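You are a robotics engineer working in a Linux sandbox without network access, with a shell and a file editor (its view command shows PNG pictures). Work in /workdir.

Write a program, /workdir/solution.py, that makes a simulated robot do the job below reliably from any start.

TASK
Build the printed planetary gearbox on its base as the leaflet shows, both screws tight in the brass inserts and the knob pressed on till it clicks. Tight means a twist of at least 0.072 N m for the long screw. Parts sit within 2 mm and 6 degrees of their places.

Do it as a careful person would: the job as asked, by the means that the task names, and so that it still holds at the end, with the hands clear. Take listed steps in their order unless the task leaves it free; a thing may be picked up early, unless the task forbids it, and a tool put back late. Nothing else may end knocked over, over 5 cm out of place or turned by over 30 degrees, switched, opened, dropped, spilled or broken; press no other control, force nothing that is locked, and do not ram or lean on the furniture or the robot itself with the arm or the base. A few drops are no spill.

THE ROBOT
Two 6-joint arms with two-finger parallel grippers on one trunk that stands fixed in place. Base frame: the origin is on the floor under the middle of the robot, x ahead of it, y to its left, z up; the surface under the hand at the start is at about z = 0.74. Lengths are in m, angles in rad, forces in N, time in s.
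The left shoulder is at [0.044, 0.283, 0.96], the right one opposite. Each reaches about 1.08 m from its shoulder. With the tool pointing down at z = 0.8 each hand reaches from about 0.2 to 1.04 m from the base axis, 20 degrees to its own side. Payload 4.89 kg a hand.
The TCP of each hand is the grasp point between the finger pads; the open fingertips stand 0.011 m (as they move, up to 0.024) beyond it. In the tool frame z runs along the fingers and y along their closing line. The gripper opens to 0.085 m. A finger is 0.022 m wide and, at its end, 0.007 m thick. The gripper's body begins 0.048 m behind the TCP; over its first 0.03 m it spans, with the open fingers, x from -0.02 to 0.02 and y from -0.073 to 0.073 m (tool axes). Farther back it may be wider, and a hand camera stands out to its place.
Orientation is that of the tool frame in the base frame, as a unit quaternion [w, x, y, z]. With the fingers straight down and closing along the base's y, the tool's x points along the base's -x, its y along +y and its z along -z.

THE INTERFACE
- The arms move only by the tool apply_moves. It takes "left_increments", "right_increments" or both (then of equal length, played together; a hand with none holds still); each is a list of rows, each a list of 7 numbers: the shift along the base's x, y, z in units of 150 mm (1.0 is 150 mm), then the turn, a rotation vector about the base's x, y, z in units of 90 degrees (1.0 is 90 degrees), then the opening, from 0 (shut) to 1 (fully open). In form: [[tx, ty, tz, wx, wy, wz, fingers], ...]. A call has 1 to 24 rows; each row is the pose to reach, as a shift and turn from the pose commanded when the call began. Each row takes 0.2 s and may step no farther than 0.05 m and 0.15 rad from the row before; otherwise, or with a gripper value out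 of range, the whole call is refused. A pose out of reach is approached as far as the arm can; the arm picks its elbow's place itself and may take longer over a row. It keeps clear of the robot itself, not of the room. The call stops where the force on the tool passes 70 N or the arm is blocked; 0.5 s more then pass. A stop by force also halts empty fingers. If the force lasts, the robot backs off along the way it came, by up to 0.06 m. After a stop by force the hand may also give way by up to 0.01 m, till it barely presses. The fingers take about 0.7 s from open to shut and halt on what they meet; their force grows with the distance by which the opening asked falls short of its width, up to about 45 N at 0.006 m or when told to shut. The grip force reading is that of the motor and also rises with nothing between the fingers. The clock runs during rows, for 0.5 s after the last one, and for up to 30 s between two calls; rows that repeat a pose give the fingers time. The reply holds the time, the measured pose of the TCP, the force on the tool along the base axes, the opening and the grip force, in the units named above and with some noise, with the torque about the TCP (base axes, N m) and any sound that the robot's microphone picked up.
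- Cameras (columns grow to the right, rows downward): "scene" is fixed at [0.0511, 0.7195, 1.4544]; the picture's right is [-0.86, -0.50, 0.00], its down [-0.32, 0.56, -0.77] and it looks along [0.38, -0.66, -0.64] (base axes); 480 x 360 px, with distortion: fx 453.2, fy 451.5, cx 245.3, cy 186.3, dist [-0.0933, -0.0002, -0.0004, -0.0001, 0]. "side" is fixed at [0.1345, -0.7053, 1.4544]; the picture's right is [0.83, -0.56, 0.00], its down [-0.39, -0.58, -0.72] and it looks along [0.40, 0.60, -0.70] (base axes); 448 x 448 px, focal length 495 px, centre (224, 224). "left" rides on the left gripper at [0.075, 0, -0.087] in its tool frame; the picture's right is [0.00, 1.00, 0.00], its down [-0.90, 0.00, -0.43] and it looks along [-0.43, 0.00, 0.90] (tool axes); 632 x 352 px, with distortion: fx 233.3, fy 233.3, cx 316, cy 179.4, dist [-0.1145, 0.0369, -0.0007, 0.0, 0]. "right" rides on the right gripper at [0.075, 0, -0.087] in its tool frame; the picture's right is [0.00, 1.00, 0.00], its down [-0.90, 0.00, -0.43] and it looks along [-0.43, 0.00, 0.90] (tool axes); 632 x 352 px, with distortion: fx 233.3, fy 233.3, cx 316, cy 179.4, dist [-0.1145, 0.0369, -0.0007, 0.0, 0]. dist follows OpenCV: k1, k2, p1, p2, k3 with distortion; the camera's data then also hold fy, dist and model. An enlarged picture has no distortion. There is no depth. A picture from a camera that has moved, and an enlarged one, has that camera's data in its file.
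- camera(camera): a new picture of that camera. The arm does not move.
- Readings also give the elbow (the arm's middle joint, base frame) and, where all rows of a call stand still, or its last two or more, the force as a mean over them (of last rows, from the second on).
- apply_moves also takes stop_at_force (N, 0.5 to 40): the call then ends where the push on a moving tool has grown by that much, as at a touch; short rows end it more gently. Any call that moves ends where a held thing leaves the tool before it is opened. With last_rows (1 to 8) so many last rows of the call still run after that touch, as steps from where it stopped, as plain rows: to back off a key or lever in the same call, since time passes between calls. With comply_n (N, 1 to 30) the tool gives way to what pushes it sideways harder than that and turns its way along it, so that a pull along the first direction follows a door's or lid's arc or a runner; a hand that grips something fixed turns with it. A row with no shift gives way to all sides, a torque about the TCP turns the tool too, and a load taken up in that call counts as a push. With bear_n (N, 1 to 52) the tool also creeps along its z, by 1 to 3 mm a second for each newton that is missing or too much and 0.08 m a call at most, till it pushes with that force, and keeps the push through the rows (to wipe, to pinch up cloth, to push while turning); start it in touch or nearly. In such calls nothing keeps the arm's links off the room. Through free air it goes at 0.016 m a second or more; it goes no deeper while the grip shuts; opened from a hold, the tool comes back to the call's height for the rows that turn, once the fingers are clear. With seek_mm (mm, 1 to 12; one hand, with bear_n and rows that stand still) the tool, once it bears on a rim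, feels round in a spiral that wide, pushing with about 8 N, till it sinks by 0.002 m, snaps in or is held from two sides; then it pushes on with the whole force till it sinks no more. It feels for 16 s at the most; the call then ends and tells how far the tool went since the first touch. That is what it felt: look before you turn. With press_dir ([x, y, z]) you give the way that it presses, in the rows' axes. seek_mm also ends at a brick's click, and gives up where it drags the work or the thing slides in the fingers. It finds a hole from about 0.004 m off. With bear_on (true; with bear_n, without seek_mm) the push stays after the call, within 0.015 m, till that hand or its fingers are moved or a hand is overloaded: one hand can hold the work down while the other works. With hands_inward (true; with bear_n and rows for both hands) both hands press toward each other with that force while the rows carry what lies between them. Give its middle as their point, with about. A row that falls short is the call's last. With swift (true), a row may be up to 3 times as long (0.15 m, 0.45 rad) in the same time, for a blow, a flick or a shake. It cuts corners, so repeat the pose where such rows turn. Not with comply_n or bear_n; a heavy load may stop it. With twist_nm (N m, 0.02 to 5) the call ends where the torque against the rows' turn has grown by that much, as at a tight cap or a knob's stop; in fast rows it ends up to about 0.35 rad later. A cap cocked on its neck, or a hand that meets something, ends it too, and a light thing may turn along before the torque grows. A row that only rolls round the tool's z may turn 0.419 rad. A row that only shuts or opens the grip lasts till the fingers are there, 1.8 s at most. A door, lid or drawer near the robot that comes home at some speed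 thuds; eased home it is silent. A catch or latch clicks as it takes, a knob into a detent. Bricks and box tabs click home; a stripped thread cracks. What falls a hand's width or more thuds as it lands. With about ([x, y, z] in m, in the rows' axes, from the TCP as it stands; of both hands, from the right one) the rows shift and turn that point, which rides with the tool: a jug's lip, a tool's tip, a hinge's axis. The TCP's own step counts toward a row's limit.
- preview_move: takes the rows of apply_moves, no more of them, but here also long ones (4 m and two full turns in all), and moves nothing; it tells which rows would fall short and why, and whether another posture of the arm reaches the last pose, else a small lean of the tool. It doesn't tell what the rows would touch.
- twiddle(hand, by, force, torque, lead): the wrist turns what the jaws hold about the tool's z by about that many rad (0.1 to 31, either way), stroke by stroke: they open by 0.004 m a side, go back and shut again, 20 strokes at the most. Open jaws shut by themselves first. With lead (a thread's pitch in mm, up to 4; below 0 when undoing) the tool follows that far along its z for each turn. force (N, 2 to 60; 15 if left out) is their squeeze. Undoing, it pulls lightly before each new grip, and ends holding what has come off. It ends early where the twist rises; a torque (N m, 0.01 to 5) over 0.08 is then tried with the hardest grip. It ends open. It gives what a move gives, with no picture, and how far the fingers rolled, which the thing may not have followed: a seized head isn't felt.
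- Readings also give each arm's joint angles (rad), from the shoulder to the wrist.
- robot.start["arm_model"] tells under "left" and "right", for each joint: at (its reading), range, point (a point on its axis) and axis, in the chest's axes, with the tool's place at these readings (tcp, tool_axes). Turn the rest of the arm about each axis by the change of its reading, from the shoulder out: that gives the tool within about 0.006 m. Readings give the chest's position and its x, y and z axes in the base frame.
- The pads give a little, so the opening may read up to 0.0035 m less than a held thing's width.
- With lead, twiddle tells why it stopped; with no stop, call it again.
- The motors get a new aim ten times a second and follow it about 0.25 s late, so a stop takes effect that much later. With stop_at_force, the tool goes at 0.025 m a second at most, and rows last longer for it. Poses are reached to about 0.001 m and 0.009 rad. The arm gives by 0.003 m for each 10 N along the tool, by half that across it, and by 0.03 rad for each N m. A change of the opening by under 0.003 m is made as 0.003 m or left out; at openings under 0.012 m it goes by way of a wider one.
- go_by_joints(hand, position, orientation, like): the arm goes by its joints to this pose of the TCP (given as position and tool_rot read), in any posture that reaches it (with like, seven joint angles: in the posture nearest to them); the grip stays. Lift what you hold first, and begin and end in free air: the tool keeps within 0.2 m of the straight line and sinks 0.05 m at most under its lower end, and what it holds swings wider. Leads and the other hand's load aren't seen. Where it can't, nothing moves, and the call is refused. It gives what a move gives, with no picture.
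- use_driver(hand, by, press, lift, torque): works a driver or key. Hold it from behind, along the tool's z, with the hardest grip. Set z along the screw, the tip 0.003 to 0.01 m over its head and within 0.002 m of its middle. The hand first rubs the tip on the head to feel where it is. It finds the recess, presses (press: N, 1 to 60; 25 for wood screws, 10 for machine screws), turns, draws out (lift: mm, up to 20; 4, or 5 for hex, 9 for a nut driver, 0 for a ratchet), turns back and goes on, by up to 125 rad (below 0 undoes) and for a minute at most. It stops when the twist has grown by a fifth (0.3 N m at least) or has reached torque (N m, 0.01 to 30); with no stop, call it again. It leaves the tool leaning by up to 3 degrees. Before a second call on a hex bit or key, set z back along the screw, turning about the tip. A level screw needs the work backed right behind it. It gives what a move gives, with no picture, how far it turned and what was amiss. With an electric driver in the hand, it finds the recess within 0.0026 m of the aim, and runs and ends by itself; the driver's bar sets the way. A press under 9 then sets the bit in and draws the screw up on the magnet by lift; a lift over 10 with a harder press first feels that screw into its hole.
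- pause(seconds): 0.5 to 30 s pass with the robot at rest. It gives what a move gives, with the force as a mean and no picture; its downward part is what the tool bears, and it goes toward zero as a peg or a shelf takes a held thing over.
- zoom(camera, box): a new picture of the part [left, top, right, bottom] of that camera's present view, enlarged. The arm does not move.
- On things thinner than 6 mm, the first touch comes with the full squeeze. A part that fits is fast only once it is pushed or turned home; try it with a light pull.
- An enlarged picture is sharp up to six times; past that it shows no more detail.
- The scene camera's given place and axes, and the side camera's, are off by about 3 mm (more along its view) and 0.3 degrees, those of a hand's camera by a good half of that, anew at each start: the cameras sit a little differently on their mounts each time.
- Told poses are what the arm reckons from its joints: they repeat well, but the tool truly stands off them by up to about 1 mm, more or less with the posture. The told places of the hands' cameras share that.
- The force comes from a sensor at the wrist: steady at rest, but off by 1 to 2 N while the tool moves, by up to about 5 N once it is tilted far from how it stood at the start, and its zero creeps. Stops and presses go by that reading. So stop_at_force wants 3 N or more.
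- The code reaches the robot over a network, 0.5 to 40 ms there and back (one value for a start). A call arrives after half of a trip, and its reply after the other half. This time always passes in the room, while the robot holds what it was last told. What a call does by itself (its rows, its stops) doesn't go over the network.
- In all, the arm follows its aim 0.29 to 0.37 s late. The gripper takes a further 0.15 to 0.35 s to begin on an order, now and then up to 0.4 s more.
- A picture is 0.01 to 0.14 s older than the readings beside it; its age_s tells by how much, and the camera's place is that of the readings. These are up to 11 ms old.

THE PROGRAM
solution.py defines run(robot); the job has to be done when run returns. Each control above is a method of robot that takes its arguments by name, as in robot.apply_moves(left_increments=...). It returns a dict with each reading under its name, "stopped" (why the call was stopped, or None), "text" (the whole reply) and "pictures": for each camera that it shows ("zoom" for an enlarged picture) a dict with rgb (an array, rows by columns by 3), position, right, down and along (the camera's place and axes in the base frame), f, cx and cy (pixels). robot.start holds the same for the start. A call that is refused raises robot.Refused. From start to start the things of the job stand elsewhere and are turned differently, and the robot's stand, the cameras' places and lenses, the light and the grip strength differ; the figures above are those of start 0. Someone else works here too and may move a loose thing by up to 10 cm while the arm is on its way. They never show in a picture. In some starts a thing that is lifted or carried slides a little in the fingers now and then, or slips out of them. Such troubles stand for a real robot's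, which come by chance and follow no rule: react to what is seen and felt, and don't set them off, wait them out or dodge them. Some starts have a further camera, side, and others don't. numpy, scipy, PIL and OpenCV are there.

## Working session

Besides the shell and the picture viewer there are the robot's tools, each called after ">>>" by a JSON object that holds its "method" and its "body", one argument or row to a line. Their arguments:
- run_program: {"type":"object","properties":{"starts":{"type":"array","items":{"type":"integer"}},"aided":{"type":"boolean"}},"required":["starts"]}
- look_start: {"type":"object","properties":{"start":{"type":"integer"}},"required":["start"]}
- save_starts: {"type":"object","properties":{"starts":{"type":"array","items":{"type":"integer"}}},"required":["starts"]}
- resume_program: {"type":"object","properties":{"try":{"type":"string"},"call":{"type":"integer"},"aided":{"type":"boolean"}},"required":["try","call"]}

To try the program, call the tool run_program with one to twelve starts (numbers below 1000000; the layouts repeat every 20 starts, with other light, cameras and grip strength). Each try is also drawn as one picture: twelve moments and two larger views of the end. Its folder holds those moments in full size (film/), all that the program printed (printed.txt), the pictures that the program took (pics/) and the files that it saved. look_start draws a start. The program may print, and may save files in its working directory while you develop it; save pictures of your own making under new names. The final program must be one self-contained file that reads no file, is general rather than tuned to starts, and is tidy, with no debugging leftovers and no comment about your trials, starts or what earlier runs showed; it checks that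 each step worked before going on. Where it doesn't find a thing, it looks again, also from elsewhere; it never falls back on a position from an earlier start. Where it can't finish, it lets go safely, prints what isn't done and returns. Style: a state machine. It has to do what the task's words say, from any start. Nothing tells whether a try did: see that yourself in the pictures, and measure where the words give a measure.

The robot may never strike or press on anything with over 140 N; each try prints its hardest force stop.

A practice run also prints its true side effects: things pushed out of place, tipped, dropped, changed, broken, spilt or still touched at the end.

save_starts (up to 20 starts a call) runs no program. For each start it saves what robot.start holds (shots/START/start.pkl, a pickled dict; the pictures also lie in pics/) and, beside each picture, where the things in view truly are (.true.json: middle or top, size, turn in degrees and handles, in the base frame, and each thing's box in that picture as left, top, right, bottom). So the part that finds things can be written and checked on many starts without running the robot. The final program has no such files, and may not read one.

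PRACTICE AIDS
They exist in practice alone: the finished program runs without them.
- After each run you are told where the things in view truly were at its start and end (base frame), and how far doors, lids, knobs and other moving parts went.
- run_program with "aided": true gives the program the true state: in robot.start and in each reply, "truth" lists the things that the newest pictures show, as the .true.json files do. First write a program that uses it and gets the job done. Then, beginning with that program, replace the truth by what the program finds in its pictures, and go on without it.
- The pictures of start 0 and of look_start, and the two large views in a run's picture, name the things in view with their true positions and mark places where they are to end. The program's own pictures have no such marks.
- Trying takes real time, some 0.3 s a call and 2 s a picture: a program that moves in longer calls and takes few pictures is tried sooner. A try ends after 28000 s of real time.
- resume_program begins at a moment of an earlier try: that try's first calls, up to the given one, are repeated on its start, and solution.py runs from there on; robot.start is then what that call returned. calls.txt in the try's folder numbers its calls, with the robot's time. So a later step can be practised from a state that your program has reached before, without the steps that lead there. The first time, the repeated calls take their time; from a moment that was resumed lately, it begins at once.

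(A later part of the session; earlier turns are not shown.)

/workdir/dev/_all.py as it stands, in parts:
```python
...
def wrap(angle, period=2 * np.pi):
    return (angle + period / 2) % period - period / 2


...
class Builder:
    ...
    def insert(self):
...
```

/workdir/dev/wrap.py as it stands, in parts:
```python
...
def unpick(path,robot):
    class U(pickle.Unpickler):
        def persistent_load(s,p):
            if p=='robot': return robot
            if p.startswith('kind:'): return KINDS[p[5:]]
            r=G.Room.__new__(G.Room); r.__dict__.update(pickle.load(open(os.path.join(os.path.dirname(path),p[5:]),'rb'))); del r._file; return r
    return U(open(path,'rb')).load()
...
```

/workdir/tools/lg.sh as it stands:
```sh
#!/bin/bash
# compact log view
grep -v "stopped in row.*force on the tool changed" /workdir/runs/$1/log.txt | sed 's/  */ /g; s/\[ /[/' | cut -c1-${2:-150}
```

View /workdir/start0/pics/000_side.png

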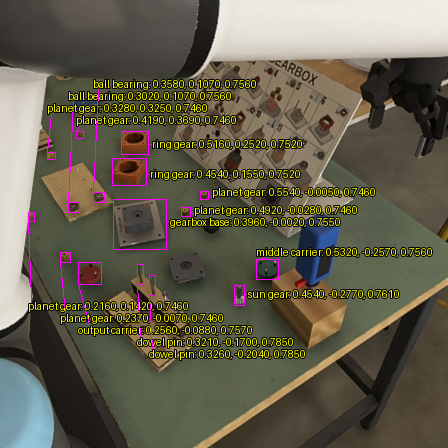

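```bash
cd /workdir; tools/lg.sh 020_start2 170 | awk '/== insert \[the lower ring\]/{f=1} f' | head -150
```

```text
== insert [the lower ring] call 226 t=395 real 477
 measure_grasp #227 [455.40 -62.91 872.50] yaw 1.4 tilt 0.1 share 0.92 moved 0.12 0.03 -0.01
 measure_stack #228 [433.96 -63.58 739.89] yaw 91.5 tilt 0.0 share 0.84 moved -0.00 -0.01 -0.02
 core #229 [434.48 -63.25 756.84] yaw 63.8 tilt 0.0 share 0.51 moved 0.34 0.14 0.04
 carrier offset [0.5254 0.3339] yaw -27.731000616773983
 go #230 r [433.80 -63.70 859.20] yaw 1.4 tilt 0.2 err 0.2 -0.2 0.3 F -0.3 -0.9 -0.2 w 58.0 
 go #231 r [434.30 -63.70 824.00] yaw 1.4 tilt 0.2 err 0.7 -0.2 0.1 F -0.4 -0.8 0.5 w 58.0 
 go #232 r [434.20 -63.60 822.70] yaw 1.4 tilt 0.2 err 0.3 0.0 -0.7 F -0.5 -0.5 0.3 w 58.0 
 go #233 r [434.30 -63.60 819.40] yaw 1.4 tilt 0.2 err 0.4 0.0 -0.5 F 0.1 -0.1 0.1 w 58.0 
 go #234 r [434.20 -63.60 813.00] yaw 1.4 tilt 0.2 err 0.3 0.0 -0.4 F -0.7 -0.3 -0.1 w 58.0 
 TRIAL r 0.5 rel [-0.396 -0.2372] [-0.3529 -0.3257] [-0.3991 -0.2336] F 0.14 -0.15 below top 7.9 OK
 go #235 r [434.00 -63.80 861.40] yaw 1.4 tilt 0.3 err 0.1 -0.2 0.1 F -0.8 -0.3 -0.9 w 58.0 
 go #236 r [455.00 -62.50 900.90] yaw 1.4 tilt 0.2 err 0.5 0.2 -0.1 F -1.1 -0.3 -1.0 w 58.0 
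 measure_grasp #237 [455.29 -63.06 872.92] yaw 1.4 tilt 0.2 share 0.90 moved -0.02 -0.45 0.02
 measure_stack #238 [433.91 -63.64 739.87] yaw 91.5 tilt 0.0 share 0.81 moved -0.05 -0.06 -0.02
 core #239 [434.51 -63.39 756.85] yaw 63.3 tilt 0.0 share 0.52 moved 0.08 -0.08 0.03
 carrier offset [0.602 0.2537] yaw -28.227407277273112
 go #240 r [434.40 -63.10 859.30] yaw 1.4 tilt 0.2 err 0.8 0.1 0.4 F -0.7 -0.7 -0.2 w 58.0 
 settle #241 r [433.70 -63.50 858.80] yaw 1.4 tilt 0.2 err 0.6 -0.3 0.3 F -0.5 -1.0 -0.2 w 58.0 
 go #242 r [434.20 -63.30 824.30] yaw 1.4 tilt 0.2 err 0.6 -0.1 0.4 F -1.1 0.1 -0.1 w 58.0 
 go #243 r [435.20 -63.70 823.20] yaw 1.4 tilt 0.3 err 0.2 -0.8 -0.2 F -1.9 -0.2 0.0 w 58.0 
 settle #244 r [435.30 -62.40 823.30] yaw 1.4 tilt 0.2 err 0.3 -0.2 -0.2 F -1.7 -0.6 0.4 w 58.0 
 settle #245 r [435.20 -62.60 823.90] yaw 1.4 tilt 0.2 err 0.4 -0.1 0.4 F -0.8 -0.2 -0.4 w 58.0 
 go #246 r [435.00 -62.30 820.00] yaw 1.4 tilt 0.2 err 0.2 0.2 -0.0 F -0.8 -0.5 0.6 w 58.0 
 go #247 r [435.00 -63.00 813.60] yaw 1.4 tilt 0.2 err 0.2 -0.5 0.1 F -0.9 -0.3 -0.2 w 58.0 
 TRIAL r 0.8 rel [0.6571 -0.7907] [ 0.834 -0.4752] [ 0.2063 -0.7861] F 0.57 -0.16 below top 7.3 OK
 go #248 r [435.30 -62.40 860.70] yaw 1.4 tilt 0.3 err 0.5 0.1 -0.1 F -0.8 -0.8 -0.8 w 58.0 
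 go #249 r [454.80 -63.00 901.10] yaw 1.4 tilt 0.2 err 0.3 -0.3 0.1 F -0.9 -0.8 -0.3 w 58.0 
 measure_grasp #250 [455.01 -63.63 873.05] yaw 1.4 tilt 0.2 share 0.89 moved -0.08 -0.08 -0.06
 measure_stack #251 [434.00 -63.67 739.89] yaw 91.5 tilt 0.0 share 0.87 moved 0.09 -0.04 0.02
 core #252 [434.63 -63.43 756.89] yaw 62.4 tilt 0.0 share 0.48 moved 0.03 -0.01 0.01
 carrier offset [0.628 0.2452] yaw -29.037315407782213
 go #253 r [434.20 -63.80 859.40] yaw 1.4 tilt 0.2 err 0.4 -0.7 0.5 F -0.6 -0.7 -0.7 w 58.0 
 settle #254 r [433.80 -63.10 859.00] yaw 1.4 tilt 0.2 err 0.3 -0.5 0.4 F -0.6 -0.4 -0.7 w 58.0 
 go #255 r [434.30 -63.00 823.70] yaw 1.4 tilt 0.2 err 0.5 0.1 -0.2 F -0.5 -0.8 0.2 w 58.0 
 go #256 r [434.50 -62.10 823.00] yaw 1.4 tilt 0.3 err 0.7 -0.2 -0.4 F -0.5 -1.4 0.1 w 58.0 
 settle #257 r [434.30 -61.90 823.50] yaw 1.4 tilt 0.2 err 1.0 -0.1 -0.2 F -0.6 -0.6 -0.4 w 58.0 
 settle #258 r [433.40 -61.90 823.90] yaw 1.4 tilt 0.2 err 0.4 -0.1 0.2 F -1.1 -1.0 -0.4 w 58.0 
 settle #259 r [433.40 -62.00 823.80] yaw 1.4 tilt 0.2 err 0.1 -0.3 0.4 F -0.5 -1.4 -0.4 w 58.0 
 settle #260 r [434.10 -61.90 823.00] yaw 1.4 tilt 0.2 err 0.5 -0.3 -0.1 F -1.1 -1.9 -0.4 w 58.0 
 go #261 r [434.10 -62.00 819.80] yaw 1.4 tilt 0.2 err 0.5 -0.4 0.2 F -0.9 -1.6 -0.0 w 58.0 
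 go #262 r [434.30 -62.10 813.20] yaw 1.4 tilt 0.2 err 0.7 -0.5 0.1 F -1.5 -1.0 -0.4 w 58.0 
 TRIAL r 1.1 rel [0.6484 0.6836] [0.5594 0.6387] [0.5625 0.418 ] F -0.02 -0.38 below top 7.7 OK
 go #263 r [434.10 -62.10 861.10] yaw 1.4 tilt 0.3 err 0.5 -0.5 0.2 F -0.5 -0.9 -1.0 w 58.0 
 go #264 r [454.80 -62.80 900.40] yaw 1.4 tilt 0.2 err 0.3 -0.1 -0.6 F -1.1 -0.7 -0.2 w 58.0 
 measure_grasp #265 [455.15 -63.23 872.60] yaw 1.4 tilt 0.1 share 0.89 moved 0.14 0.21 0.25
 measure_stack #266 [434.08 -63.63 739.91] yaw 91.5 tilt 0.0 share 0.83 moved 0.08 0.04 0.02
 core #267 [434.70 -63.31 756.92] yaw 62.6 tilt 0.0 share 0.48 moved -0.02 0.08 0.02
 carrier offset [0.6106 0.3207] yaw -28.822075238170303
 go #268 r [434.00 -63.50 858.70] yaw 1.4 tilt 0.2 err 0.3 -0.3 -0.0 F -0.6 -0.6 -0.1 w 58.0 
 go #269 r [434.60 -63.10 855.90] yaw 1.4 tilt 0.2 err 0.9 0.1 32.2 F -0.9 -0.6 1.9 w 58.0 STOP
 go #270 r [435.20 -63.90 858.90] yaw 1.4 tilt 0.2 err 0.6 -0.8 0.0 F -0.8 -0.8 -0.3 w 58.0 
 go #271 r [435.50 -63.60 856.10] yaw 1.4 tilt 0.2 err 1.8 -0.4 32.4 F -0.3 -0.7 0.8 w 58.0 STOP
 go #272 r [435.40 -63.60 858.80] yaw 1.4 tilt 0.3 err -0.1 0.0 -0.3 F -0.6 -0.7 -0.5 w 58.0 
 go #273 r [435.60 -63.30 856.00] yaw 1.4 tilt 0.2 err 1.9 -0.1 32.3 F -1.2 -0.9 1.0 w 58.0 STOP
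 go #274 r [435.70 -63.50 858.90] yaw 1.4 tilt 0.2 err 0.1 -0.2 -0.1 F -1.0 -1.1 -0.8 w 58.0 
 go #275 r [434.60 -64.40 823.00] yaw 1.4 tilt 0.2 err 0.8 -0.5 -0.2 F -0.8 -0.4 0.6 w 58.0 
 settle #276 r [433.80 -63.70 822.90] yaw 1.4 tilt 0.2 err 0.5 -0.2 -0.5 F -1.3 -0.8 -0.4 w 58.0 
 go #277 r [433.90 -63.70 819.50] yaw 1.4 tilt 0.2 err 0.6 -0.2 -0.4 F -1.0 -0.4 0.1 w 58.0 
 go #278 r [433.80 -63.60 812.90] yaw 1.4 tilt 0.2 err 0.5 -0.1 -0.5 F -0.6 -0.8 0.0 w 58.0 
 TRIAL r 1.1 rel [-0.9748 0.0967] [-0.9292 0.0092] [-0.887 0.1465] F 0.15 0.01 below top 7.8 OK
 go #279 r [433.60 -63.80 861.00] yaw 1.4 tilt 0.3 err 0.3 -0.3 -0.2 F -1.0 -1.1 -0.5 w 58.0 
 go #280 r [455.10 -63.10 900.70] yaw 1.4 tilt 0.2 err 0.6 -0.4 -0.3 F -0.8 -0.8 -0.3 w 58.0 
 measure_grasp #281 [456.80 -63.48 873.17] yaw 1.8 tilt 1.6 share 0.52 moved 1.35 0.05 0.26
 measure_stack #282 [434.06 -63.64 739.94] yaw 91.5 tilt 0.0 share 0.84 moved -0.02 -0.01 0.02
 core #283 [434.52 -63.39 756.96] yaw 62.6 tilt 0.0 share 0.54 moved -0.16 -0.07 0.01
 carrier offset [0.4532 0.2546] yaw -28.897688250302142
 go #284 r [433.50 -63.00 858.40] yaw 1.0 tilt 1.7 err 0.5 -0.1 -0.1 F -0.1 -0.4 -0.6 w 58.0 
 settle #285 r [433.50 -62.90 858.70] yaw 1.0 tilt 1.7 err 0.8 -0.0 0.1 F -0.5 -1.4 0.0 w 58.0 
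 go #286 r [433.60 -62.70 823.80] yaw 1.0 tilt 1.5 err 0.6 0.2 0.3 F 1.6 -1.2 2.2 w 58.0 
 go #287 r [435.10 -63.00 822.40] yaw 1.0 tilt 1.7 err 0.2 -0.4 -0.6 F -0.9 -0.9 0.1 w 58.0 
 settle #288 r [435.10 -63.20 823.10] yaw 1.0 tilt 1.7 err 0.3 -0.9 -0.3 F -0.9 -0.4 -0.4 w 58.0 
 settle #289 r [435.20 -61.80 822.80] yaw 1.0 tilt 1.7 err 0.5 0.1 -0.5 F -1.0 -1.1 -0.4 w 58.0 
 settle #290 r [434.40 -62.60 823.40] yaw 1.0 tilt 1.7 err -0.1 -0.1 -0.1 F -0.5 -1.0 -0.4 w 58.0 
 settle #291 r [435.50 -62.70 822.90] yaw 1.0 tilt 1.7 err 0.7 -0.3 -0.3 F -0.8 -0.9 -0.1 w 58.0 
 go #292 r [435.40 -62.70 819.70] yaw 1.0 tilt 1.7 err 0.6 -0.3 -0.0 F -0.7 -1.2 -0.4 w 58.0 
 go #293 r [435.60 -62.50 813.20] yaw 1.0 tilt 1.7 err 0.8 -0.1 -0.0 F -0.7 -1.0 -0.1 w 58.0 
 TRIAL r 1.4 rel [0.8969 -1.8123] [ 0.8248 -1.6748] [ 1.0941 -1.7599] F -0.43 -0.06 below top 7.3 OK
 go #294 r [435.20 -62.70 860.20] yaw 1.0 tilt 1.7 err 0.4 -0.3 -0.3 F -0.6 -0.8 -1.1 w 58.0 
 go #295 r [454.90 -63.10 901.10] yaw 1.6 tilt 0.5 err 0.4 -0.4 0.1 F -1.1 -0.9 -0.0 w 58.0 
 measure_grasp #296 [456.34 -63.11 873.84] yaw 2.1 tilt 1.3 share 0.60 moved -0.42 0.42 0.26
 measure_stack #297 [434.21 -63.43 739.93] yaw 91.4 tilt 0.0 share 0.86 moved 0.15 0.21 -0.01
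 core #298 [434.55 -63.10 756.97] yaw 62.4 tilt 0.0 share 0.54 moved -0.11 0.07 0.02
 carrier offset [0.3424 0.3231] yaw -29.083697041653153
 go #299 r [433.90 -63.40 858.00] yaw 1.1 tilt 1.0 err 0.6 -0.3 -0.2 F -1.0 -0.3 -0.4 w 58.0 
 settle #300 r [433.90 -63.40 857.70] yaw 1.1 tilt 1.0 err 1.1 -0.4 -0.7 F -1.1 -0.6 -0.3 w 58.0 
 settle #301 r [432.70 -62.90 858.40] yaw 1.1 tilt 1.0 err 0.4 -0.1 -0.3 F -0.8 -1.0 -0.4 w 58.0 
 go #302 r [433.00 -62.80 854.00] yaw 1.1 tilt 1.0 err -0.3 0.3 30.8 F -0.7 -0.9 1.1 w 58.0 STOP
 go #303 r [433.70 -63.50 857.00] yaw 1.1 tilt 1.0 err 0.7 -0.7 0.0 F -1.2 -0.4 -0.3 w 58.0 
 go #304 r [433.60 -62.90 854.00] yaw 1.1 tilt 0.9 err 0.3 0.2 30.8 F -0.6 -0.4 1.1 w 58.0 STOP
 go #305 r [433.50 -62.90 857.10] yaw 1.1 tilt 1.0 err -0.1 0.0 0.1 F -0.5 -1.0 -1.2 w 58.0 
 go #306 r [433.80 -62.90 854.30] yaw 1.1 tilt 0.9 err 0.5 0.2 31.1 F -0.9 -0.8 0.2 w 58.0 STOP
 go #307 r [434.50 -63.60 857.20] yaw 1.1 tilt 1.0 err 0.7 -0.7 -0.1 F -0.9 -0.6 -0.5 w 58.0 
 go #308 r [436.10 -62.90 825.70] yaw 1.1 tilt 1.2 err 2.4 -0.1 3.0 F 3.6 -0.5 7.3 w 58.0 
 settle #309 r [435.40 -62.30 824.90] yaw 1.3 tilt 1.2 err 3.7 0.4 4.3 F 5.8 -0.5 8.8 w 58.0 
 settle #310 r [433.70 -62.80 823.50] yaw 1.3 tilt 1.1 err 3.6 0.2 4.4 F 7.3 -0.6 9.5 w 58.0 
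 settle #311 r [433.40 -62.50 821.90] yaw 0.9 tilt 0.8 err 3.7 0.4 3.4 F 6.2 -1.0 7.9 w 58.0 
 settle #312 r [432.20 -63.20 821.60] yaw 0.9 tilt 1.1 err 2.7 -0.0 2.5 F 3.4 -0.6 6.0 w 58.0 
 go #313 r [432.20 -63.70 817.60] yaw 0.9 tilt 1.1 err 2.7 -0.5 2.0 F 4.2 -0.3 5.8 w 58.0 
 go #314 r [432.10 -63.80 811.70] yaw 0.9 tilt 1.1 err 2.6 -0.6 2.6 F 3.4 -0.2 5.7 w 58.0 
 TRIAL r 0 rel [-0.9449 0.85 ] [-1.3878 0.6169] [-1.5227 0.6574] F 5.8 5.65 below top 8.5 OK
 go #315 r [431.40 -63.80 796.90] yaw 0.9 tilt 1.2 err 1.9 -0.6 10.8 F 3.1 -0.7 0.8 w 58.0 STOP
 left -0.3016045555179758
== release [the lower ring] call 315 t=531 real 772
 set_fingers<release #316 r [430.10 -63.60 797.10] yaw 0.9 tilt 1.4 err 0.6 -0.4 0.2 F 0.3 -0.6 0.1 w 62.9 
 go<release #317 r [429.90 -63.80 827.00] yaw 0.9 tilt 1.4 err 0.4 -0.6 0.1 F -1.0 -0.1 -0.5 w 62.9 
 go<release #318 r [429.90 -63.60 857.00] yaw 0.9 tilt 1.4 err 0.4 -0.4 0.1 F -1.2 -0.6 -0.1 w 62.9 
== check [the lower ring] call 318 t=536 real 778
 check #319 [432.39 -64.11 769.56] yaw 0.9 tilt 0.3 share 0.21 moved -1.82 -0.68 -0.36
== choose [the middle carrier] call 319 t=536 real 779
== pick [the middle carrier] call 319 t=536 real 780
 pick #323 [304.04 -44.76 739.67] yaw 59.3 tilt 0.3 share 0.53 moved -0.69 -1.89 0.87
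 go<pick #324 r [304.50 -45.50 797.00] yaw 14.7 tilt 0.1 err 0.6 -0.8 -0.0 F -0.9 -0.5 -0.6 w 52.1 
 settle<pick #325 r [303.70 -45.00 797.30] yaw 14.7 tilt 0.1 err 0.2 -0.8 0.3 F -1.2 -1.2 -0.3 w 52.1 
 go<pick #326 r [303.90 -44.90 776.50] yaw 14.7 tilt 0.1 err 0.4 -0.7 -0.3 F -0.6 -0.8 0.3 w 52.1 
 set_fingers<pick #327 r [303.90 -44.90 776.60] yaw 14.7 tilt 0.1 err 0.4 -0.7 -0.2 F -0.7 -1.0 0.5 w 39.5 
 go<pick #328 r [303.90 -44.90 817.00] yaw 14.7 tilt 0.1 err 0.4 -0.7 0.2 F -1.1 -0.7 -0.6 w 39.5 
 go<pick #329 r [303.90 -44.70 851.80] yaw 14.7 tilt 0.1 err 0.4 -0.5 -0.0 F -1.2 -1.2 0.1 w 39.5 
 measure_grasp #330 [304.48 -44.97 815.07] yaw 59.6 tilt 0.4 share 0.71 moved 0.49 -0.29 0.20
== carry [the middle carrier] call 330 t=552 real 798
 measure_grasp #332 [445.91 -66.15 837.92] yaw 35.0 tilt 0.2 share 0.74 moved -0.22 0.38 0.06
 measure_stack #333 [430.45 -64.20 739.90] yaw 91.0 tilt 0.0 share 0.80 moved -3.77 -0.77 -0.02
== insert [the middle carrier] call 333 t=555 real 804
 go<insert #334 r [430.20 -64.80 832.90] yaw -10.4 tilt 0.4 err -0.0 -0.5 0.3 F -0.9 -0.6 -0.3 w 39.5 
 settle<insert #335 r [430.30 -64.90 832.60] yaw -10.4 tilt 0.4 err 0.1 -0.9 0.2 F -1.1 -0.9 -0.8 w 39.5 
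 settle<insert #336 r [430.30 -64.90 832.70] yaw -10.4 tilt 0.4 err 0.1 -1.3 0.4 F -0.9 -0.9 -0.1 w 39.5 
 settle<insert #337 r [430.50 -63.70 832.30] yaw -10.4 tilt 0.4 err 0.4 -0.5 0.0 F -1.5 -1.2 -0.4 w 39.5 
 settle<insert #338 r [430.10 -64.00 832.30] yaw -10.4 tilt 0.4 err 0.2 -0.4 -0.2 F -0.7 -0.6 -0.4 w 39.5 
 go<insert #339 r [430.20 -63.90 829.50] yaw -10.4 tilt 0.4 err 0.3 -0.3 17.0 F -0.4 -0.5 0.7 w 39.5 STOP
 left 11.92
 insert #340 r [430.20 -64.60 828.20] yaw -10.4 tilt 0.3 err 0.3 -1.0 -0.3 F -1.0 -0.7 0.1 w 39.5 
 go<insert #341 r [430.40 -64.30 817.20] yaw -10.4 tilt 0.3 err 0.5 -0.7 4.7 F -1.5 -0.9 0.6 w 39.5 STOP
 left -0.38
== release [the middle carrier] call 341 t=572 real 863
 set_fingers<release #342 r [430.40 -64.30 817.20] yaw -10.4 tilt 0.3 err 0.5 -0.7 0.0 F -1.4 -0.6 0.0 w 45.2 
 go<release #343 r [430.40 -64.50 847.30] yaw -10.4 tilt 0.4 err 0.5 -0.9 0.1 F -1.4 -0.9 -0.7 w 45.2 
 go<release #344 r [430.00 -64.70 877.50] yaw -10.4 tilt 0.4 err 0.1 -1.1 0.3 F -1.7 -1.5 -0.1 w 45.2 
== check [the middle carrier] call 344 t=577 real 869
 check #345 [430.23 -64.55 781.06] yaw 34.6 tilt 0.2 share 0.78 moved -0.21 -0.36 0.16
== choose [planet 1 of stage 2] call 345 t=577 real 871
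== pick [planet 1 of stage 2] call 345 t=577 real 873
 pick #349 [351.21 -83.86 740.25] yaw -0.0 tilt 0.5 share 0.98 moved 0.12 0.45 0.65
 teeth [(np.float64(-0.2), np.float32(0.84)), (np.float64(-0.2), np.float32(0.8))]
 go<pick #350 r [351.80 -85.20 780.40] yaw 14.9 tilt 0.2 err 0.6 -1.3 -0.3 F -1.1 -0.6 -0.4 w 25.3 
 settle<pick #351 r [351.00 -84.20 780.50] yaw 14.9 tilt 0.2 err 0.1 -1.2 -0.4 F -0.8 -1.1 0.1 w 25.3 
 go<pick #352 r [351.40 -83.80 767.80] yaw 14.8 tilt 0.2 err 0.5 -0.8 0.1 F -1.2 -0.4 -0.1 w 25.3 
 set_fingers<pick #353 r [351.40 -83.80 767.80] yaw 14.8 tilt 0.2 err 0.5 -0.8 0.1 F -1.2 -0.5 -0.0 w 16.7 
 go<pick #354 r [350.90 -84.20 807.90] yaw 14.8 tilt 0.2 err 0.0 -1.2 0.2 F -1.1 -0.7 -1.1 w 16.7 
 go<pick #355 r [350.70 -84.30 842.20] yaw 14.9 tilt 0.2 err -0.2 -1.3 -0.5 F -1.2 -0.7 -0.4 w 16.7 
 measure_grasp #356 [351.03 -84.66 814.74] yaw -0.1 tilt 0.2 share 0.95 moved 0.51 -0.27 0.09
```

```bash
cd /workdir; for r in 020_start2 020_start8 020_start4; do echo "#### $r"; tools/lg.sh $r 130 | awk '/== insert \[the upper ring\]/{f=1} f' | grep -v "settle\|measure_stack" | head -62; done
```

```text
#### 020_start2
== insert [the upper ring] call 428 t=712 real 1053
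 measure_grasp #429 [451.67 -63.01 872.34] yaw 1.2 tilt 0.1 share 0.88 moved -0.02 0.03 -0.12
 core #431 [431.03 -64.98 781.07] yaw 36.3 tilt 0.5 share 0.58 moved -0.24 -0.47 0.03
 carrier offset [0.3242 -0.745 ] yaw -54.920535799899895
 go #432 r [430.60 -63.40 857.80] yaw 1.3 tilt 0.4 err -0.4 0.5 -0.3 F -1.3 -0.7 -0.2 w 58.0 
 go #435 r [430.80 -63.70 843.60] yaw 1.3 tilt 0.8 err -0.2 0.2 -0.5 F -1.4 -1.3 0.2 w 58.0 
 go #436 r [430.80 -64.70 843.80] yaw 1.3 tilt 0.8 err -0.1 0.3 0.2 F -1.2 -1.1 -0.1 w 58.0 
 go #437 r [431.20 -64.70 839.70] yaw 1.3 tilt 0.8 err 0.3 0.3 -0.4 F -1.5 -0.8 1.0 w 58.0 
 go #438 r [431.70 -64.40 839.20] yaw 1.3 tilt 0.8 err 0.8 0.6 5.6 F -1.3 -1.2 1.0 w 58.0 STOP
 TRIAL r 0.5 rel [-0.6304 0.1353] [-0.3039 -0.1022] [0.2772 -0.1565] F 1.0 1.0 below top 1.9 BLOCKED
 go #439 r [430.90 -64.50 860.10] yaw 1.3 tilt 0.8 err -0.0 0.5 -0.0 F -1.8 -1.2 -0.5 w 58.0 
 go #440 r [451.80 -63.00 899.50] yaw 1.3 tilt 0.8 err -0.2 0.3 -0.4 F -1.3 -1.2 -0.1 w 58.0 
 measure_grasp #441 [451.77 -63.56 872.50] yaw 1.2 tilt 0.5 share 0.87 moved 0.31 -0.03 0.26
 core #443 [431.39 -64.81 781.08] yaw 34.6 tilt 0.9 share 0.57 moved 0.25 0.36 0.02
 carrier offset [0.5682 -0.3808] yaw -56.47870787047147
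 go #444 r [430.90 -63.90 857.70] yaw 1.3 tilt 0.8 err 0.1 0.2 -0.2 F -1.8 -1.1 -0.4 w 58.0 
 go #445 r [430.80 -63.90 844.00] yaw 1.3 tilt 0.8 err -0.0 0.2 0.1 F -1.2 -1.6 -0.1 w 58.0 
 go #446 r [430.60 -64.40 842.90] yaw 1.3 tilt 0.8 err -0.8 0.1 -0.5 F -1.3 -1.4 -0.0 w 58.0 
 go #451 r [431.50 -64.00 840.10] yaw 1.3 tilt 1.3 err -0.0 0.3 0.0 F -1.9 -0.9 -0.1 w 58.0 
 go #452 r [431.60 -63.60 833.80] yaw 1.3 tilt 1.3 err 0.1 0.7 0.2 F -2.2 -1.5 0.8 w 58.0 
 TRIAL r 0 rel [0.2908 0.2479] [-0.0408 0.1144] [0.2747 0.3861] F -0.05 0.76 below top 7.0 OK
 go #453 r [431.50 -64.00 859.40] yaw 1.3 tilt 1.3 err -0.0 0.3 -0.2 F -1.4 -1.4 -0.4 w 58.0 
 go #454 r [451.70 -62.70 900.30] yaw 1.3 tilt 0.8 err -0.3 0.6 0.4 F -2.0 -1.5 -0.2 w 58.0 
 measure_grasp #455 [451.43 -63.49 873.27] yaw 1.1 tilt 0.6 share 0.88 moved -0.24 -0.24 -0.03
 core #457 [430.02 -65.32 781.06] yaw 34.9 tilt 1.5 share 0.51 moved -1.22 -0.55 0.00
 carrier offset [-0.6525 -0.9337] yaw -56.17662054644069
 go #458 r [430.90 -63.70 857.50] yaw 1.3 tilt 1.3 err -0.0 0.2 -0.4 F -0.9 -1.3 0.2 w 58.0 
 go #459 r [430.90 -63.70 843.40] yaw 1.3 tilt 1.3 err -0.0 0.2 -0.5 F -1.1 -1.1 -0.1 w 58.0 
 go #460 r [431.40 -64.50 843.30] yaw 1.3 tilt 1.3 err 0.4 0.6 -0.1 F -1.0 -0.8 0.1 w 58.0 
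 go #465 r [430.80 -64.70 840.10] yaw 1.3 tilt 1.7 err -0.1 0.8 0.1 F -1.1 -0.9 0.6 w 58.0 
 go #466 r [431.50 -64.40 834.00] yaw 1.3 tilt 1.6 err 0.6 1.1 0.5 F -2.2 -0.1 1.6 w 58.0 
 TRIAL r 0.8 rel [-0.1645 -0.5589] [-0.1851 -0.4219] [0.5979 -0.536 ] F 0.57 1.6 below top 6.8 OK
 go #467 r [430.80 -64.80 858.90] yaw 1.3 tilt 1.8 err -0.1 0.7 -0.4 F -2.2 -0.7 -0.5 w 58.0 
 go #468 r [452.60 -63.10 899.60] yaw 1.3 tilt 0.7 err 0.6 0.2 -0.3 F -2.1 -1.3 0.1 w 58.0 
 measure_grasp #469 [452.41 -63.44 872.47] yaw 1.1 tilt 0.5 share 0.88 moved 0.03 0.40 -0.10
 core #471 [429.91 -65.13 781.06] yaw 36.1 tilt 2.6 share 0.64 moved -0.15 0.29 0.04
 carrier offset [-0.8013 -0.6389] yaw -54.960078067202886
 go #472 r [431.10 -64.00 857.40] yaw 1.3 tilt 2.5 err 0.2 0.4 -0.5 F -1.8 -1.6 0.3 w 58.0 
 go #476 r [431.40 -63.90 843.50] yaw 1.3 tilt 2.5 err 0.5 0.5 -0.4 F -2.1 -1.7 -0.1 w 58.0 
 go #477 r [430.00 -63.70 843.40] yaw 1.3 tilt 2.5 err 0.0 0.2 0.0 F -1.3 -1.6 0.3 w 58.0 
 go #480 r [430.80 -63.30 840.30] yaw 1.3 tilt 2.5 err 0.5 -0.1 0.3 F -1.8 -1.7 -0.4 w 58.0 
 go #481 r [431.00 -63.00 833.00] yaw 1.3 tilt 2.5 err 0.7 0.2 -0.5 F -1.6 -1.2 0.6 w 58.0 
 TRIAL r 1.1 rel [0.3557 0.6996] [0.6016 0.5203] [0.947 0.6389] F -0.44 0.58 below top 7.9 OK
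 go #482 r [430.70 -63.10 860.20] yaw 1.3 tilt 2.5 err 0.4 0.1 -0.2 F -1.4 -1.4 -0.1 w 58.0 
 go #483 r [451.70 -62.60 899.20] yaw 1.3 tilt 0.7 err -0.3 0.7 -0.7 F -2.1 -1.3 -0.1 w 58.0 
 measure_grasp #484 [451.76 -63.31 872.17] yaw 1.1 tilt 0.4 share 0.87 moved 0.25 -0.37 0.10
 core #486 [429.89 -65.04 781.01] yaw 36.1 tilt 4.4 share 0.58 moved 0.15 -0.04 0.03
 carrier offset [-0.6516 -0.6745] yaw -54.936633483319184
 go #487 r [430.80 -63.30 857.40] yaw 1.3 tilt 4.6 err 0.3 0.6 -0.2 F -1.4 -1.1 0.0 w 58.0 
 go #490 r [430.90 -63.30 844.40] yaw 1.1 tilt 4.5 err 0.4 0.6 0.8 F -1.8 -0.5 3.0 w 58.0 
 go #491 r [429.40 -63.90 843.90] yaw 1.1 tilt 4.4 err 0.5 1.3 0.8 F -0.4 0.3 3.7 w 58.0 
 go #493 r [429.60 -63.80 841.80] yaw 1.1 tilt 4.2 err 0.6 1.0 2.7 F -1.2 0.6 7.9 w 58.0 
 go #494 r [429.50 -63.10 841.70] yaw 1.1 tilt 4.4 err 0.5 1.7 9.1 F -0.5 0.1 0.9 w 58.0 STOP
 TRIAL r 1.1 rel [-1.2915 -0.1529] [-1.3449 -0.2285] [-1.0901 0.3821] F 7.88 0.9 below top -1.1 BLOCKED
 go #495 r [429.90 -64.30 859.10] yaw 1.1 tilt 4.5 err 0.4 -1.2 -0.5 F -2.5 -0.0 -1.1 w 58.0 
 go #496 r [451.50 -64.60 899.30] yaw 1.3 tilt 0.6 err -0.5 -1.3 -0.6 F -1.9 -1.5 0.0 w 58.0 
 measure_grasp #497 [451.41 -64.95 872.37] yaw 1.1 tilt 0.5 share 0.88 moved -0.31 0.31 0.10
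 core #499 [430.27 -65.59 780.81] yaw 34.9 tilt 7.7 share 0.48 moved 0.30 -0.64 0.02
 carrier offset [-0.3828 -1.2796] yaw -52.94161981677792
 go #500 r [431.20 -63.50 858.10] yaw -2.1 tilt 8.0 err 0.3 0.6 1.0 F -0.6 -1.5 4.3 w 58.0 
 go #503 r [432.90 -60.70 857.60] yaw -2.2 tilt 7.9 err 2.0 3.4 14.5 F -1.3 -1.5 2.1 w 58.0 STOP
 go #504 r [433.00 -59.60 860.30] yaw -2.2 tilt 7.8 err 0.1 1.1 -0.3 F -1.3 -1.5 0.1 w 58.0 
#### 020_start8
== insert [the upper ring] call 408 t=679 real 978
 measure_grasp #409 [469.86 -6.93 873.02] yaw -1.2 tilt 0.8 share 0.07 moved 0.17 0.16 0.01
 core #411 [448.28 -6.41 781.07] yaw 53.2 tilt 0.4 share 0.54 moved -0.06 0.13 0.02
 carrier offset [-0.3887 -0.8883] yaw -32.99868938381356
 go #412 r [449.70 -5.60 864.80] yaw -6.7 tilt 1.1 err 1.5 -0.4 6.6 F 1.5 0.1 15.1 w 58.1 
 go #417 r [449.80 -4.40 854.70] yaw -6.5 tilt 1.3 err 1.6 0.8 10.5 F -0.9 0.3 25.1 w 58.1 
 go #418 r [449.50 -5.30 854.10] yaw -6.5 tilt 1.4 err 2.0 1.2 10.4 F 0.0 0.8 25.3 w 58.1 
 go #422 r [447.10 -6.50 840.20] yaw -6.5 tilt 1.4 err 2.3 0.7 10.6 F 0.7 0.7 25.1 w 58.1 
 go #423 r [447.50 -6.40 833.90] yaw -6.5 tilt 1.4 err 2.7 0.8 10.8 F 0.1 0.4 24.4 w 57.7 
 TRIAL r 0.5 rel [-0.5911 0.1781] [-0.4253 0.0575] [-0.1064 -0.2059] F 25.15 24.36 below top 7.3 OK
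 go #424 r [444.50 -7.90 848.90] yaw -6.5 tilt 0.9 err -0.3 -0.7 -0.4 F -0.1 0.5 -0.2 w 57.7 
 go #425 r [469.30 -6.30 901.40] yaw -3.6 tilt 1.2 err 0.2 -0.2 0.8 F -0.1 0.6 -0.4 w 57.7 
 measure_grasp #426 [469.73 -6.38 874.11] yaw -1.6 tilt 0.5 share 0.09 moved -0.29 0.44 -0.01
 core #428 [447.81 -6.14 781.08] yaw 52.8 tilt 0.7 share 0.53 moved 0.35 0.51 0.02
 carrier offset [-0.0219 -0.3854] yaw -34.37655858363123
 go #429 r [448.10 -6.20 858.80] yaw -5.2 tilt 1.4 err 0.6 -0.4 0.6 F -0.2 1.0 -0.2 w 57.7 
 go #431 r [448.20 -6.30 844.40] yaw -5.2 tilt 1.4 err 0.7 -0.5 0.2 F -0.1 0.9 0.2 w 57.7 
 go #432 r [448.60 -6.70 843.70] yaw -5.2 tilt 1.4 err 0.3 -0.4 0.0 F 0.0 0.9 -0.1 w 57.7 
 go #434 r [447.90 -6.30 840.10] yaw -5.2 tilt 1.4 err 0.0 -0.2 -0.1 F 0.1 0.7 0.2 w 57.7 
 go #435 r [447.90 -6.40 834.30] yaw -5.2 tilt 1.4 err 0.0 -0.3 0.6 F -0.2 1.0 0.2 w 57.7 
 TRIAL r 0.8 rel [0.3474 -0.5658] [ 0.3477 -0.5709] [ 0.2686 -0.6383] F 0.18 0.23 below top 6.9 OK
 go #436 r [448.10 -6.30 859.60] yaw -5.2 tilt 1.4 err 0.2 -0.2 0.1 F -0.3 0.6 -0.0 w 57.7 
 go #437 r [469.50 -6.80 900.90] yaw -3.6 tilt 1.4 err 0.4 -0.7 0.3 F -0.2 0.7 -0.1 w 57.7 
 measure_grasp #438 [470.08 -6.23 873.66] yaw -1.5 tilt 1.0 share 0.10 moved 0.09 0.70 0.05
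 core #440 [447.83 -6.15 781.11] yaw 52.6 tilt 1.2 share 0.53 moved -0.02 -0.02 0.03
 carrier offset [-0.0418 -0.4046] yaw -34.5645277219495
 go #441 r [447.20 -5.90 858.50] yaw -5.0 tilt 2.0 err -0.4 0.0 0.4 F 0.0 0.8 0.2 w 57.7 
 go #442 r [447.10 -6.20 844.30] yaw -5.0 tilt 2.0 err -0.5 -0.3 0.2 F 0.2 0.4 0.2 w 57.7 
 go #443 r [447.00 -6.20 843.40] yaw -5.0 tilt 2.0 err -0.1 -0.9 -0.2 F 0.2 0.2 0.4 w 57.7 
 go #445 r [447.20 -4.90 840.50] yaw -5.0 tilt 2.0 err 0.1 -0.3 0.2 F -0.2 0.7 0.1 w 57.7 
 go #446 r [447.10 -5.00 834.70] yaw -5.0 tilt 1.9 err 0.0 -0.4 0.9 F -0.4 0.7 1.6 w 57.7 
 TRIAL r 1.1 rel [0.8026 1.0167] [0.9436 0.9915] [0.8496 1.0303] F 0.1 1.6 below top 6.4 OK
 go #447 r [446.90 -5.30 859.20] yaw -5.0 tilt 2.0 err -0.2 -0.7 -0.0 F -0.4 0.5 -0.2 w 57.7 
 go #448 r [469.50 -6.70 901.00] yaw -3.4 tilt 1.2 err 0.4 -0.6 0.4 F -0.6 0.5 -0.2 w 57.7 
 measure_grasp #449 [470.05 -6.30 873.77] yaw -2.7 tilt 0.7 share 0.15 moved 0.09 -0.17 0.02
 core #451 [447.75 -6.15 781.10] yaw 52.6 tilt 2.0 share 0.59 moved -0.06 -0.02 0.03
 carrier offset [-0.1008 -0.4248] yaw -34.58608677597983
 go #452 r [447.80 -5.90 858.00] yaw -3.9 tilt 2.2 err 0.2 0.0 -0.1 F -0.6 0.7 -0.1 w 57.7 
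 go #455 r [447.80 -6.00 844.30] yaw -3.9 tilt 2.2 err 0.2 -0.1 0.2 F 0.0 1.0 0.8 w 57.7 
 go #456 r [446.70 -7.70 844.40] yaw -4.0 tilt 2.3 err -0.1 -0.5 0.8 F -0.1 0.9 0.5 w 57.7 
 go #460 r [446.20 -6.90 839.80] yaw -3.9 tilt 2.3 err -0.3 -0.2 -0.0 F 0.0 1.0 0.4 w 57.7 
 go #461 r [446.30 -7.10 833.70] yaw -3.9 tilt 2.4 err -0.2 -0.4 0.4 F -0.7 0.5 1.0 w 57.7 
 TRIAL r 1.1 rel [-0.9617 0.334 ] [-1.4605 0.319 ] [-1.5252 0.0584] F 0.38 0.98 below top 7.4 OK
 go #462 r [446.30 -6.50 859.40] yaw -3.9 tilt 2.3 err -0.2 0.2 -0.3 F -0.5 0.6 -0.1 w 57.7 
 go #463 r [469.30 -6.30 900.80] yaw -3.7 tilt 1.4 err 0.2 -0.2 0.2 F -0.7 0.5 -0.2 w 57.7 
 measure_grasp #464 [470.18 -6.52 873.61] yaw -3.2 tilt 0.8 share 0.17 moved 0.22 -0.62 0.03
 core #466 [448.07 -6.19 781.06] yaw 52.6 tilt 3.5 share 0.62 moved -0.02 -0.00 0.03
 carrier offset [-0.1218 -0.4282] yaw -34.61422653068664
 go #467 r [448.10 -5.50 858.30] yaw -3.6 tilt 3.5 err 0.4 0.1 0.4 F -0.0 0.4 0.3 w 57.7 
 go #471 r [448.00 -5.90 844.20] yaw -3.6 tilt 3.5 err 0.3 -0.3 0.3 F -0.1 0.6 -0.0 w 57.7 
 go #472 r [448.80 -6.70 844.30] yaw -3.6 tilt 3.5 err -0.1 -0.5 0.9 F -0.2 0.6 0.1 w 57.7 
 go #477 r [448.70 -4.70 840.20] yaw -3.6 tilt 3.5 err 0.0 -0.5 0.4 F -0.3 0.2 0.4 w 57.7 
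 go #478 r [448.80 -4.10 835.20] yaw -3.6 tilt 3.4 err 0.1 0.1 1.9 F -0.3 0.7 5.0 w 57.7 STOP
 TRIAL r 1.4 rel [1.363 -1.2318] [ 1.163 -1.1439] [ 1.6707 -0.8296] F 0.39 5.05 below top 5.7 BLOCKED
 go #479 r [448.80 -4.10 859.90] yaw -3.6 tilt 3.5 err 0.1 0.1 -0.0 F -0.1 0.6 0.2 w 57.7 
 go #480 r [469.20 -6.40 901.20] yaw -3.7 tilt 1.2 err 0.1 -0.3 0.6 F -0.7 0.7 0.0 w 57.7 
 measure_grasp #481 [470.61 -6.53 874.05] yaw -2.7 tilt 2.5 share 0.19 moved 0.63 0.09 0.05
 core #483 [447.78 -6.34 780.94] yaw 52.6 tilt 6.0 share 0.60 moved 0.04 -0.05 0.03
 carrier offset [-0.0847 -0.4814] yaw -34.39904372232865
 go #484 r [447.90 -5.50 857.60] yaw -4.6 tilt 6.2 err 0.3 0.0 -0.0 F -0.6 0.3 0.4 w 57.7 
 go #488 r [447.90 -5.60 844.00] yaw -4.6 tilt 6.2 err 0.3 -0.1 0.4 F -0.4 0.0 0.4 w 57.7 
 go #489 r [447.50 -6.50 842.90] yaw -4.6 tilt 6.2 err -0.0 -0.5 -0.2 F -0.3 0.2 0.3 w 57.7 
#### 020_start4
```

```bash
cd /workdir; tools/lg.sh 020_start8 140 | awk '/== choose \[the upper ring\]/{f=1} f' | head -24; tools/lg.sh 020_start4 140 | awk '/== insert \[the lower ring\]/{f=1} f' | grep -v "settle" | grep -n "TRIAL\|==\|TROUBLE\|measure_" | head -60
cat > /tmp/chk.py <<'E'
import sys; sys.path.insert(0,'/workdir/dev')
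import wrap,glob,numpy as np
for f in sorted(glob.glob('/workdir/runs/020_start2/state*.pkl'))[::12]:
    s,B,n=wrap.unpick(f,None)
    if B.base is not None: R=B.base.place[:3,:3]; print(n,np.abs(R.T@R-np.eye(3)).max())
E
python /tmp/chk.py
```

```text
== choose [the upper ring] call 394 t=658 real 955
== pick [the upper ring] call 394 t=658 real 955
 pick #398 [564.68 12.01 739.94] yaw 3.9 tilt 0.2 share 0.98 moved 1.08 1.33 2.11
 go<pick #399 r [564.30 11.40 787.10] yaw 3.6 tilt 0.1 err -0.4 -0.6 -0.3 F 0.1 0.7 0.3 w 69.9 
 settle<pick #400 r [564.60 12.00 788.00] yaw 3.6 tilt 0.1 err -0.4 -0.4 0.4 F -0.2 0.7 0.6 w 69.9 
 go<pick #401 r [564.80 11.90 767.20] yaw 3.6 tilt 0.1 err -0.2 -0.5 -0.2 F 0.1 0.5 0.8 w 69.9 
 set_fingers<pick #402 r [564.80 11.90 767.30] yaw 3.6 tilt 0.2 err -0.2 -0.5 -0.1 F 0.1 0.5 1.0 w 58.1 
 go<pick #403 r [564.70 11.80 807.30] yaw 3.6 tilt 0.2 err -0.3 -0.6 -0.1 F -0.2 0.6 0.0 w 58.1 
 go<pick #404 r [564.90 11.90 841.80] yaw 3.6 tilt 0.2 err -0.1 -0.5 -0.6 F -0.3 0.7 -0.3 w 58.1 
 measure_grasp #405 [564.79 11.98 814.46] yaw 3.4 tilt 1.1 share 0.07 moved -0.03 0.08 0.02
== carry [the upper ring] call 405 t=676 real 974
 measure_grasp #407 [469.69 -7.09 873.01] yaw -1.5 tilt 0.8 share 0.08 moved 0.28 -0.44 0.04
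 measure_stack #408 [448.75 -5.56 739.91] yaw 86.2 tilt 0.1 share 0.54 moved 0.42 -0.31 -0.01
== insert [the upper ring] call 408 t=679 real 978
 measure_grasp #409 [469.86 -6.93 873.02] yaw -1.2 tilt 0.8 share 0.07 moved 0.17 0.16 0.01
 measure_stack #410 [448.66 -5.52 739.89] yaw 86.2 tilt 0.2 share 0.56 moved -0.09 0.04 -0.01
 core #411 [448.28 -6.41 781.07] yaw 53.2 tilt 0.4 share 0.54 moved -0.06 0.13 0.02
 carrier offset [-0.3887 -0.8883] yaw -32.99868938381356
 go #412 r [449.70 -5.60 864.80] yaw -6.7 tilt 1.1 err 1.5 -0.4 6.6 F 1.5 0.1 15.1 w 58.1 
 settle #413 r [449.20 -5.10 864.30] yaw -6.5 tilt 1.4 err 2.3 -0.1 10.8 F 1.8 -0.6 24.9 w 58.1 
 settle #414 r [448.60 -4.60 860.20] yaw -6.7 tilt 1.5 err 2.7 0.5 10.9 F 2.2 0.6 25.1 w 58.1 
 settle #415 r [448.40 -4.90 859.10] yaw -6.7 tilt 1.5 err 3.1 0.8 11.3 F 2.2 0.7 25.2 w 58.1 
 settle #416 r [447.70 -5.10 858.00] yaw -6.7 tilt 1.5 err 2.9 0.9 10.8 F 2.6 0.7 25.2 w 58.1 
 go #417 r [449.80 -4.40 854.70] yaw -6.5 tilt 1.3 err 1.6 0.8 10.5 F -0.9 0.3 25.1 w 58.1 
1:== insert [the lower ring] call 200 t=348 real 428
2: measure_grasp #201 [431.22 -116.10 873.11] yaw 73.4 tilt 2.3 share 0.09 moved -0.19 0.59 -0.02
3: measure_stack #202 [410.51 -111.82 740.04] yaw 75.1 tilt 0.0 share 0.90 moved -0.01 -0.00 -0.02
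16: TRIAL r 0.5 rel [-0.1819 -0.1504] [-0.1436 0.0762] [-0.7439 -0.7102] F 8.02 3.89 below top 9.4 OK
19: measure_grasp #222 [430.13 -115.33 873.74] yaw 75.0 tilt 3.9 share 0.35 moved -0.42 1.57 -0.07
20: measure_stack #223 [410.70 -114.37 740.04] yaw 73.4 tilt 0.0 share 0.21 moved 0.19 -2.55 -0.00
21:!!! TROUBLE insert the lower ring the gearbox is not where it was
22:== recover [the lower ring] call 223 t=379 real 505
36:== choose [the lower ring] call 243 t=405 real 542
37:== pick [the lower ring] call 243 t=405 real 542
39:!!! TROUBLE pick the lower ring the part is not where it was
40:== recover [the lower ring] call 247 t=415 real 553
54:== choose [the lower ring] call 267 t=441 real 587
55:== pick [the lower ring] call 267 t=441 real 587
57:!!! TROUBLE pick the lower ring the part is not where it was
58:== recover [the lower ring] call 271 t=451 real 598
72:== choose [the lower ring] call 291 t=477 real 635
73:== pick [the lower ring] call 291 t=477 real 635
75:!!! TROUBLE pick the lower ring the part is not where it was
76:== recover [the lower ring] call 295 t=487 real 647
90:== choose [the lower ring] call 315 t=514 real 688
91:== pick [the lower ring] call 315 t=514 real 688
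93:!!! TROUBLE pick the lower ring the part is not where it was
74 1.9029222642075183e-13
147 1.7188472867246674e-12
202 1.5475176695645132e-11
341 3.046125905958874e-07
390 2.741509978809731e-06
573 0.017826269821272556
```

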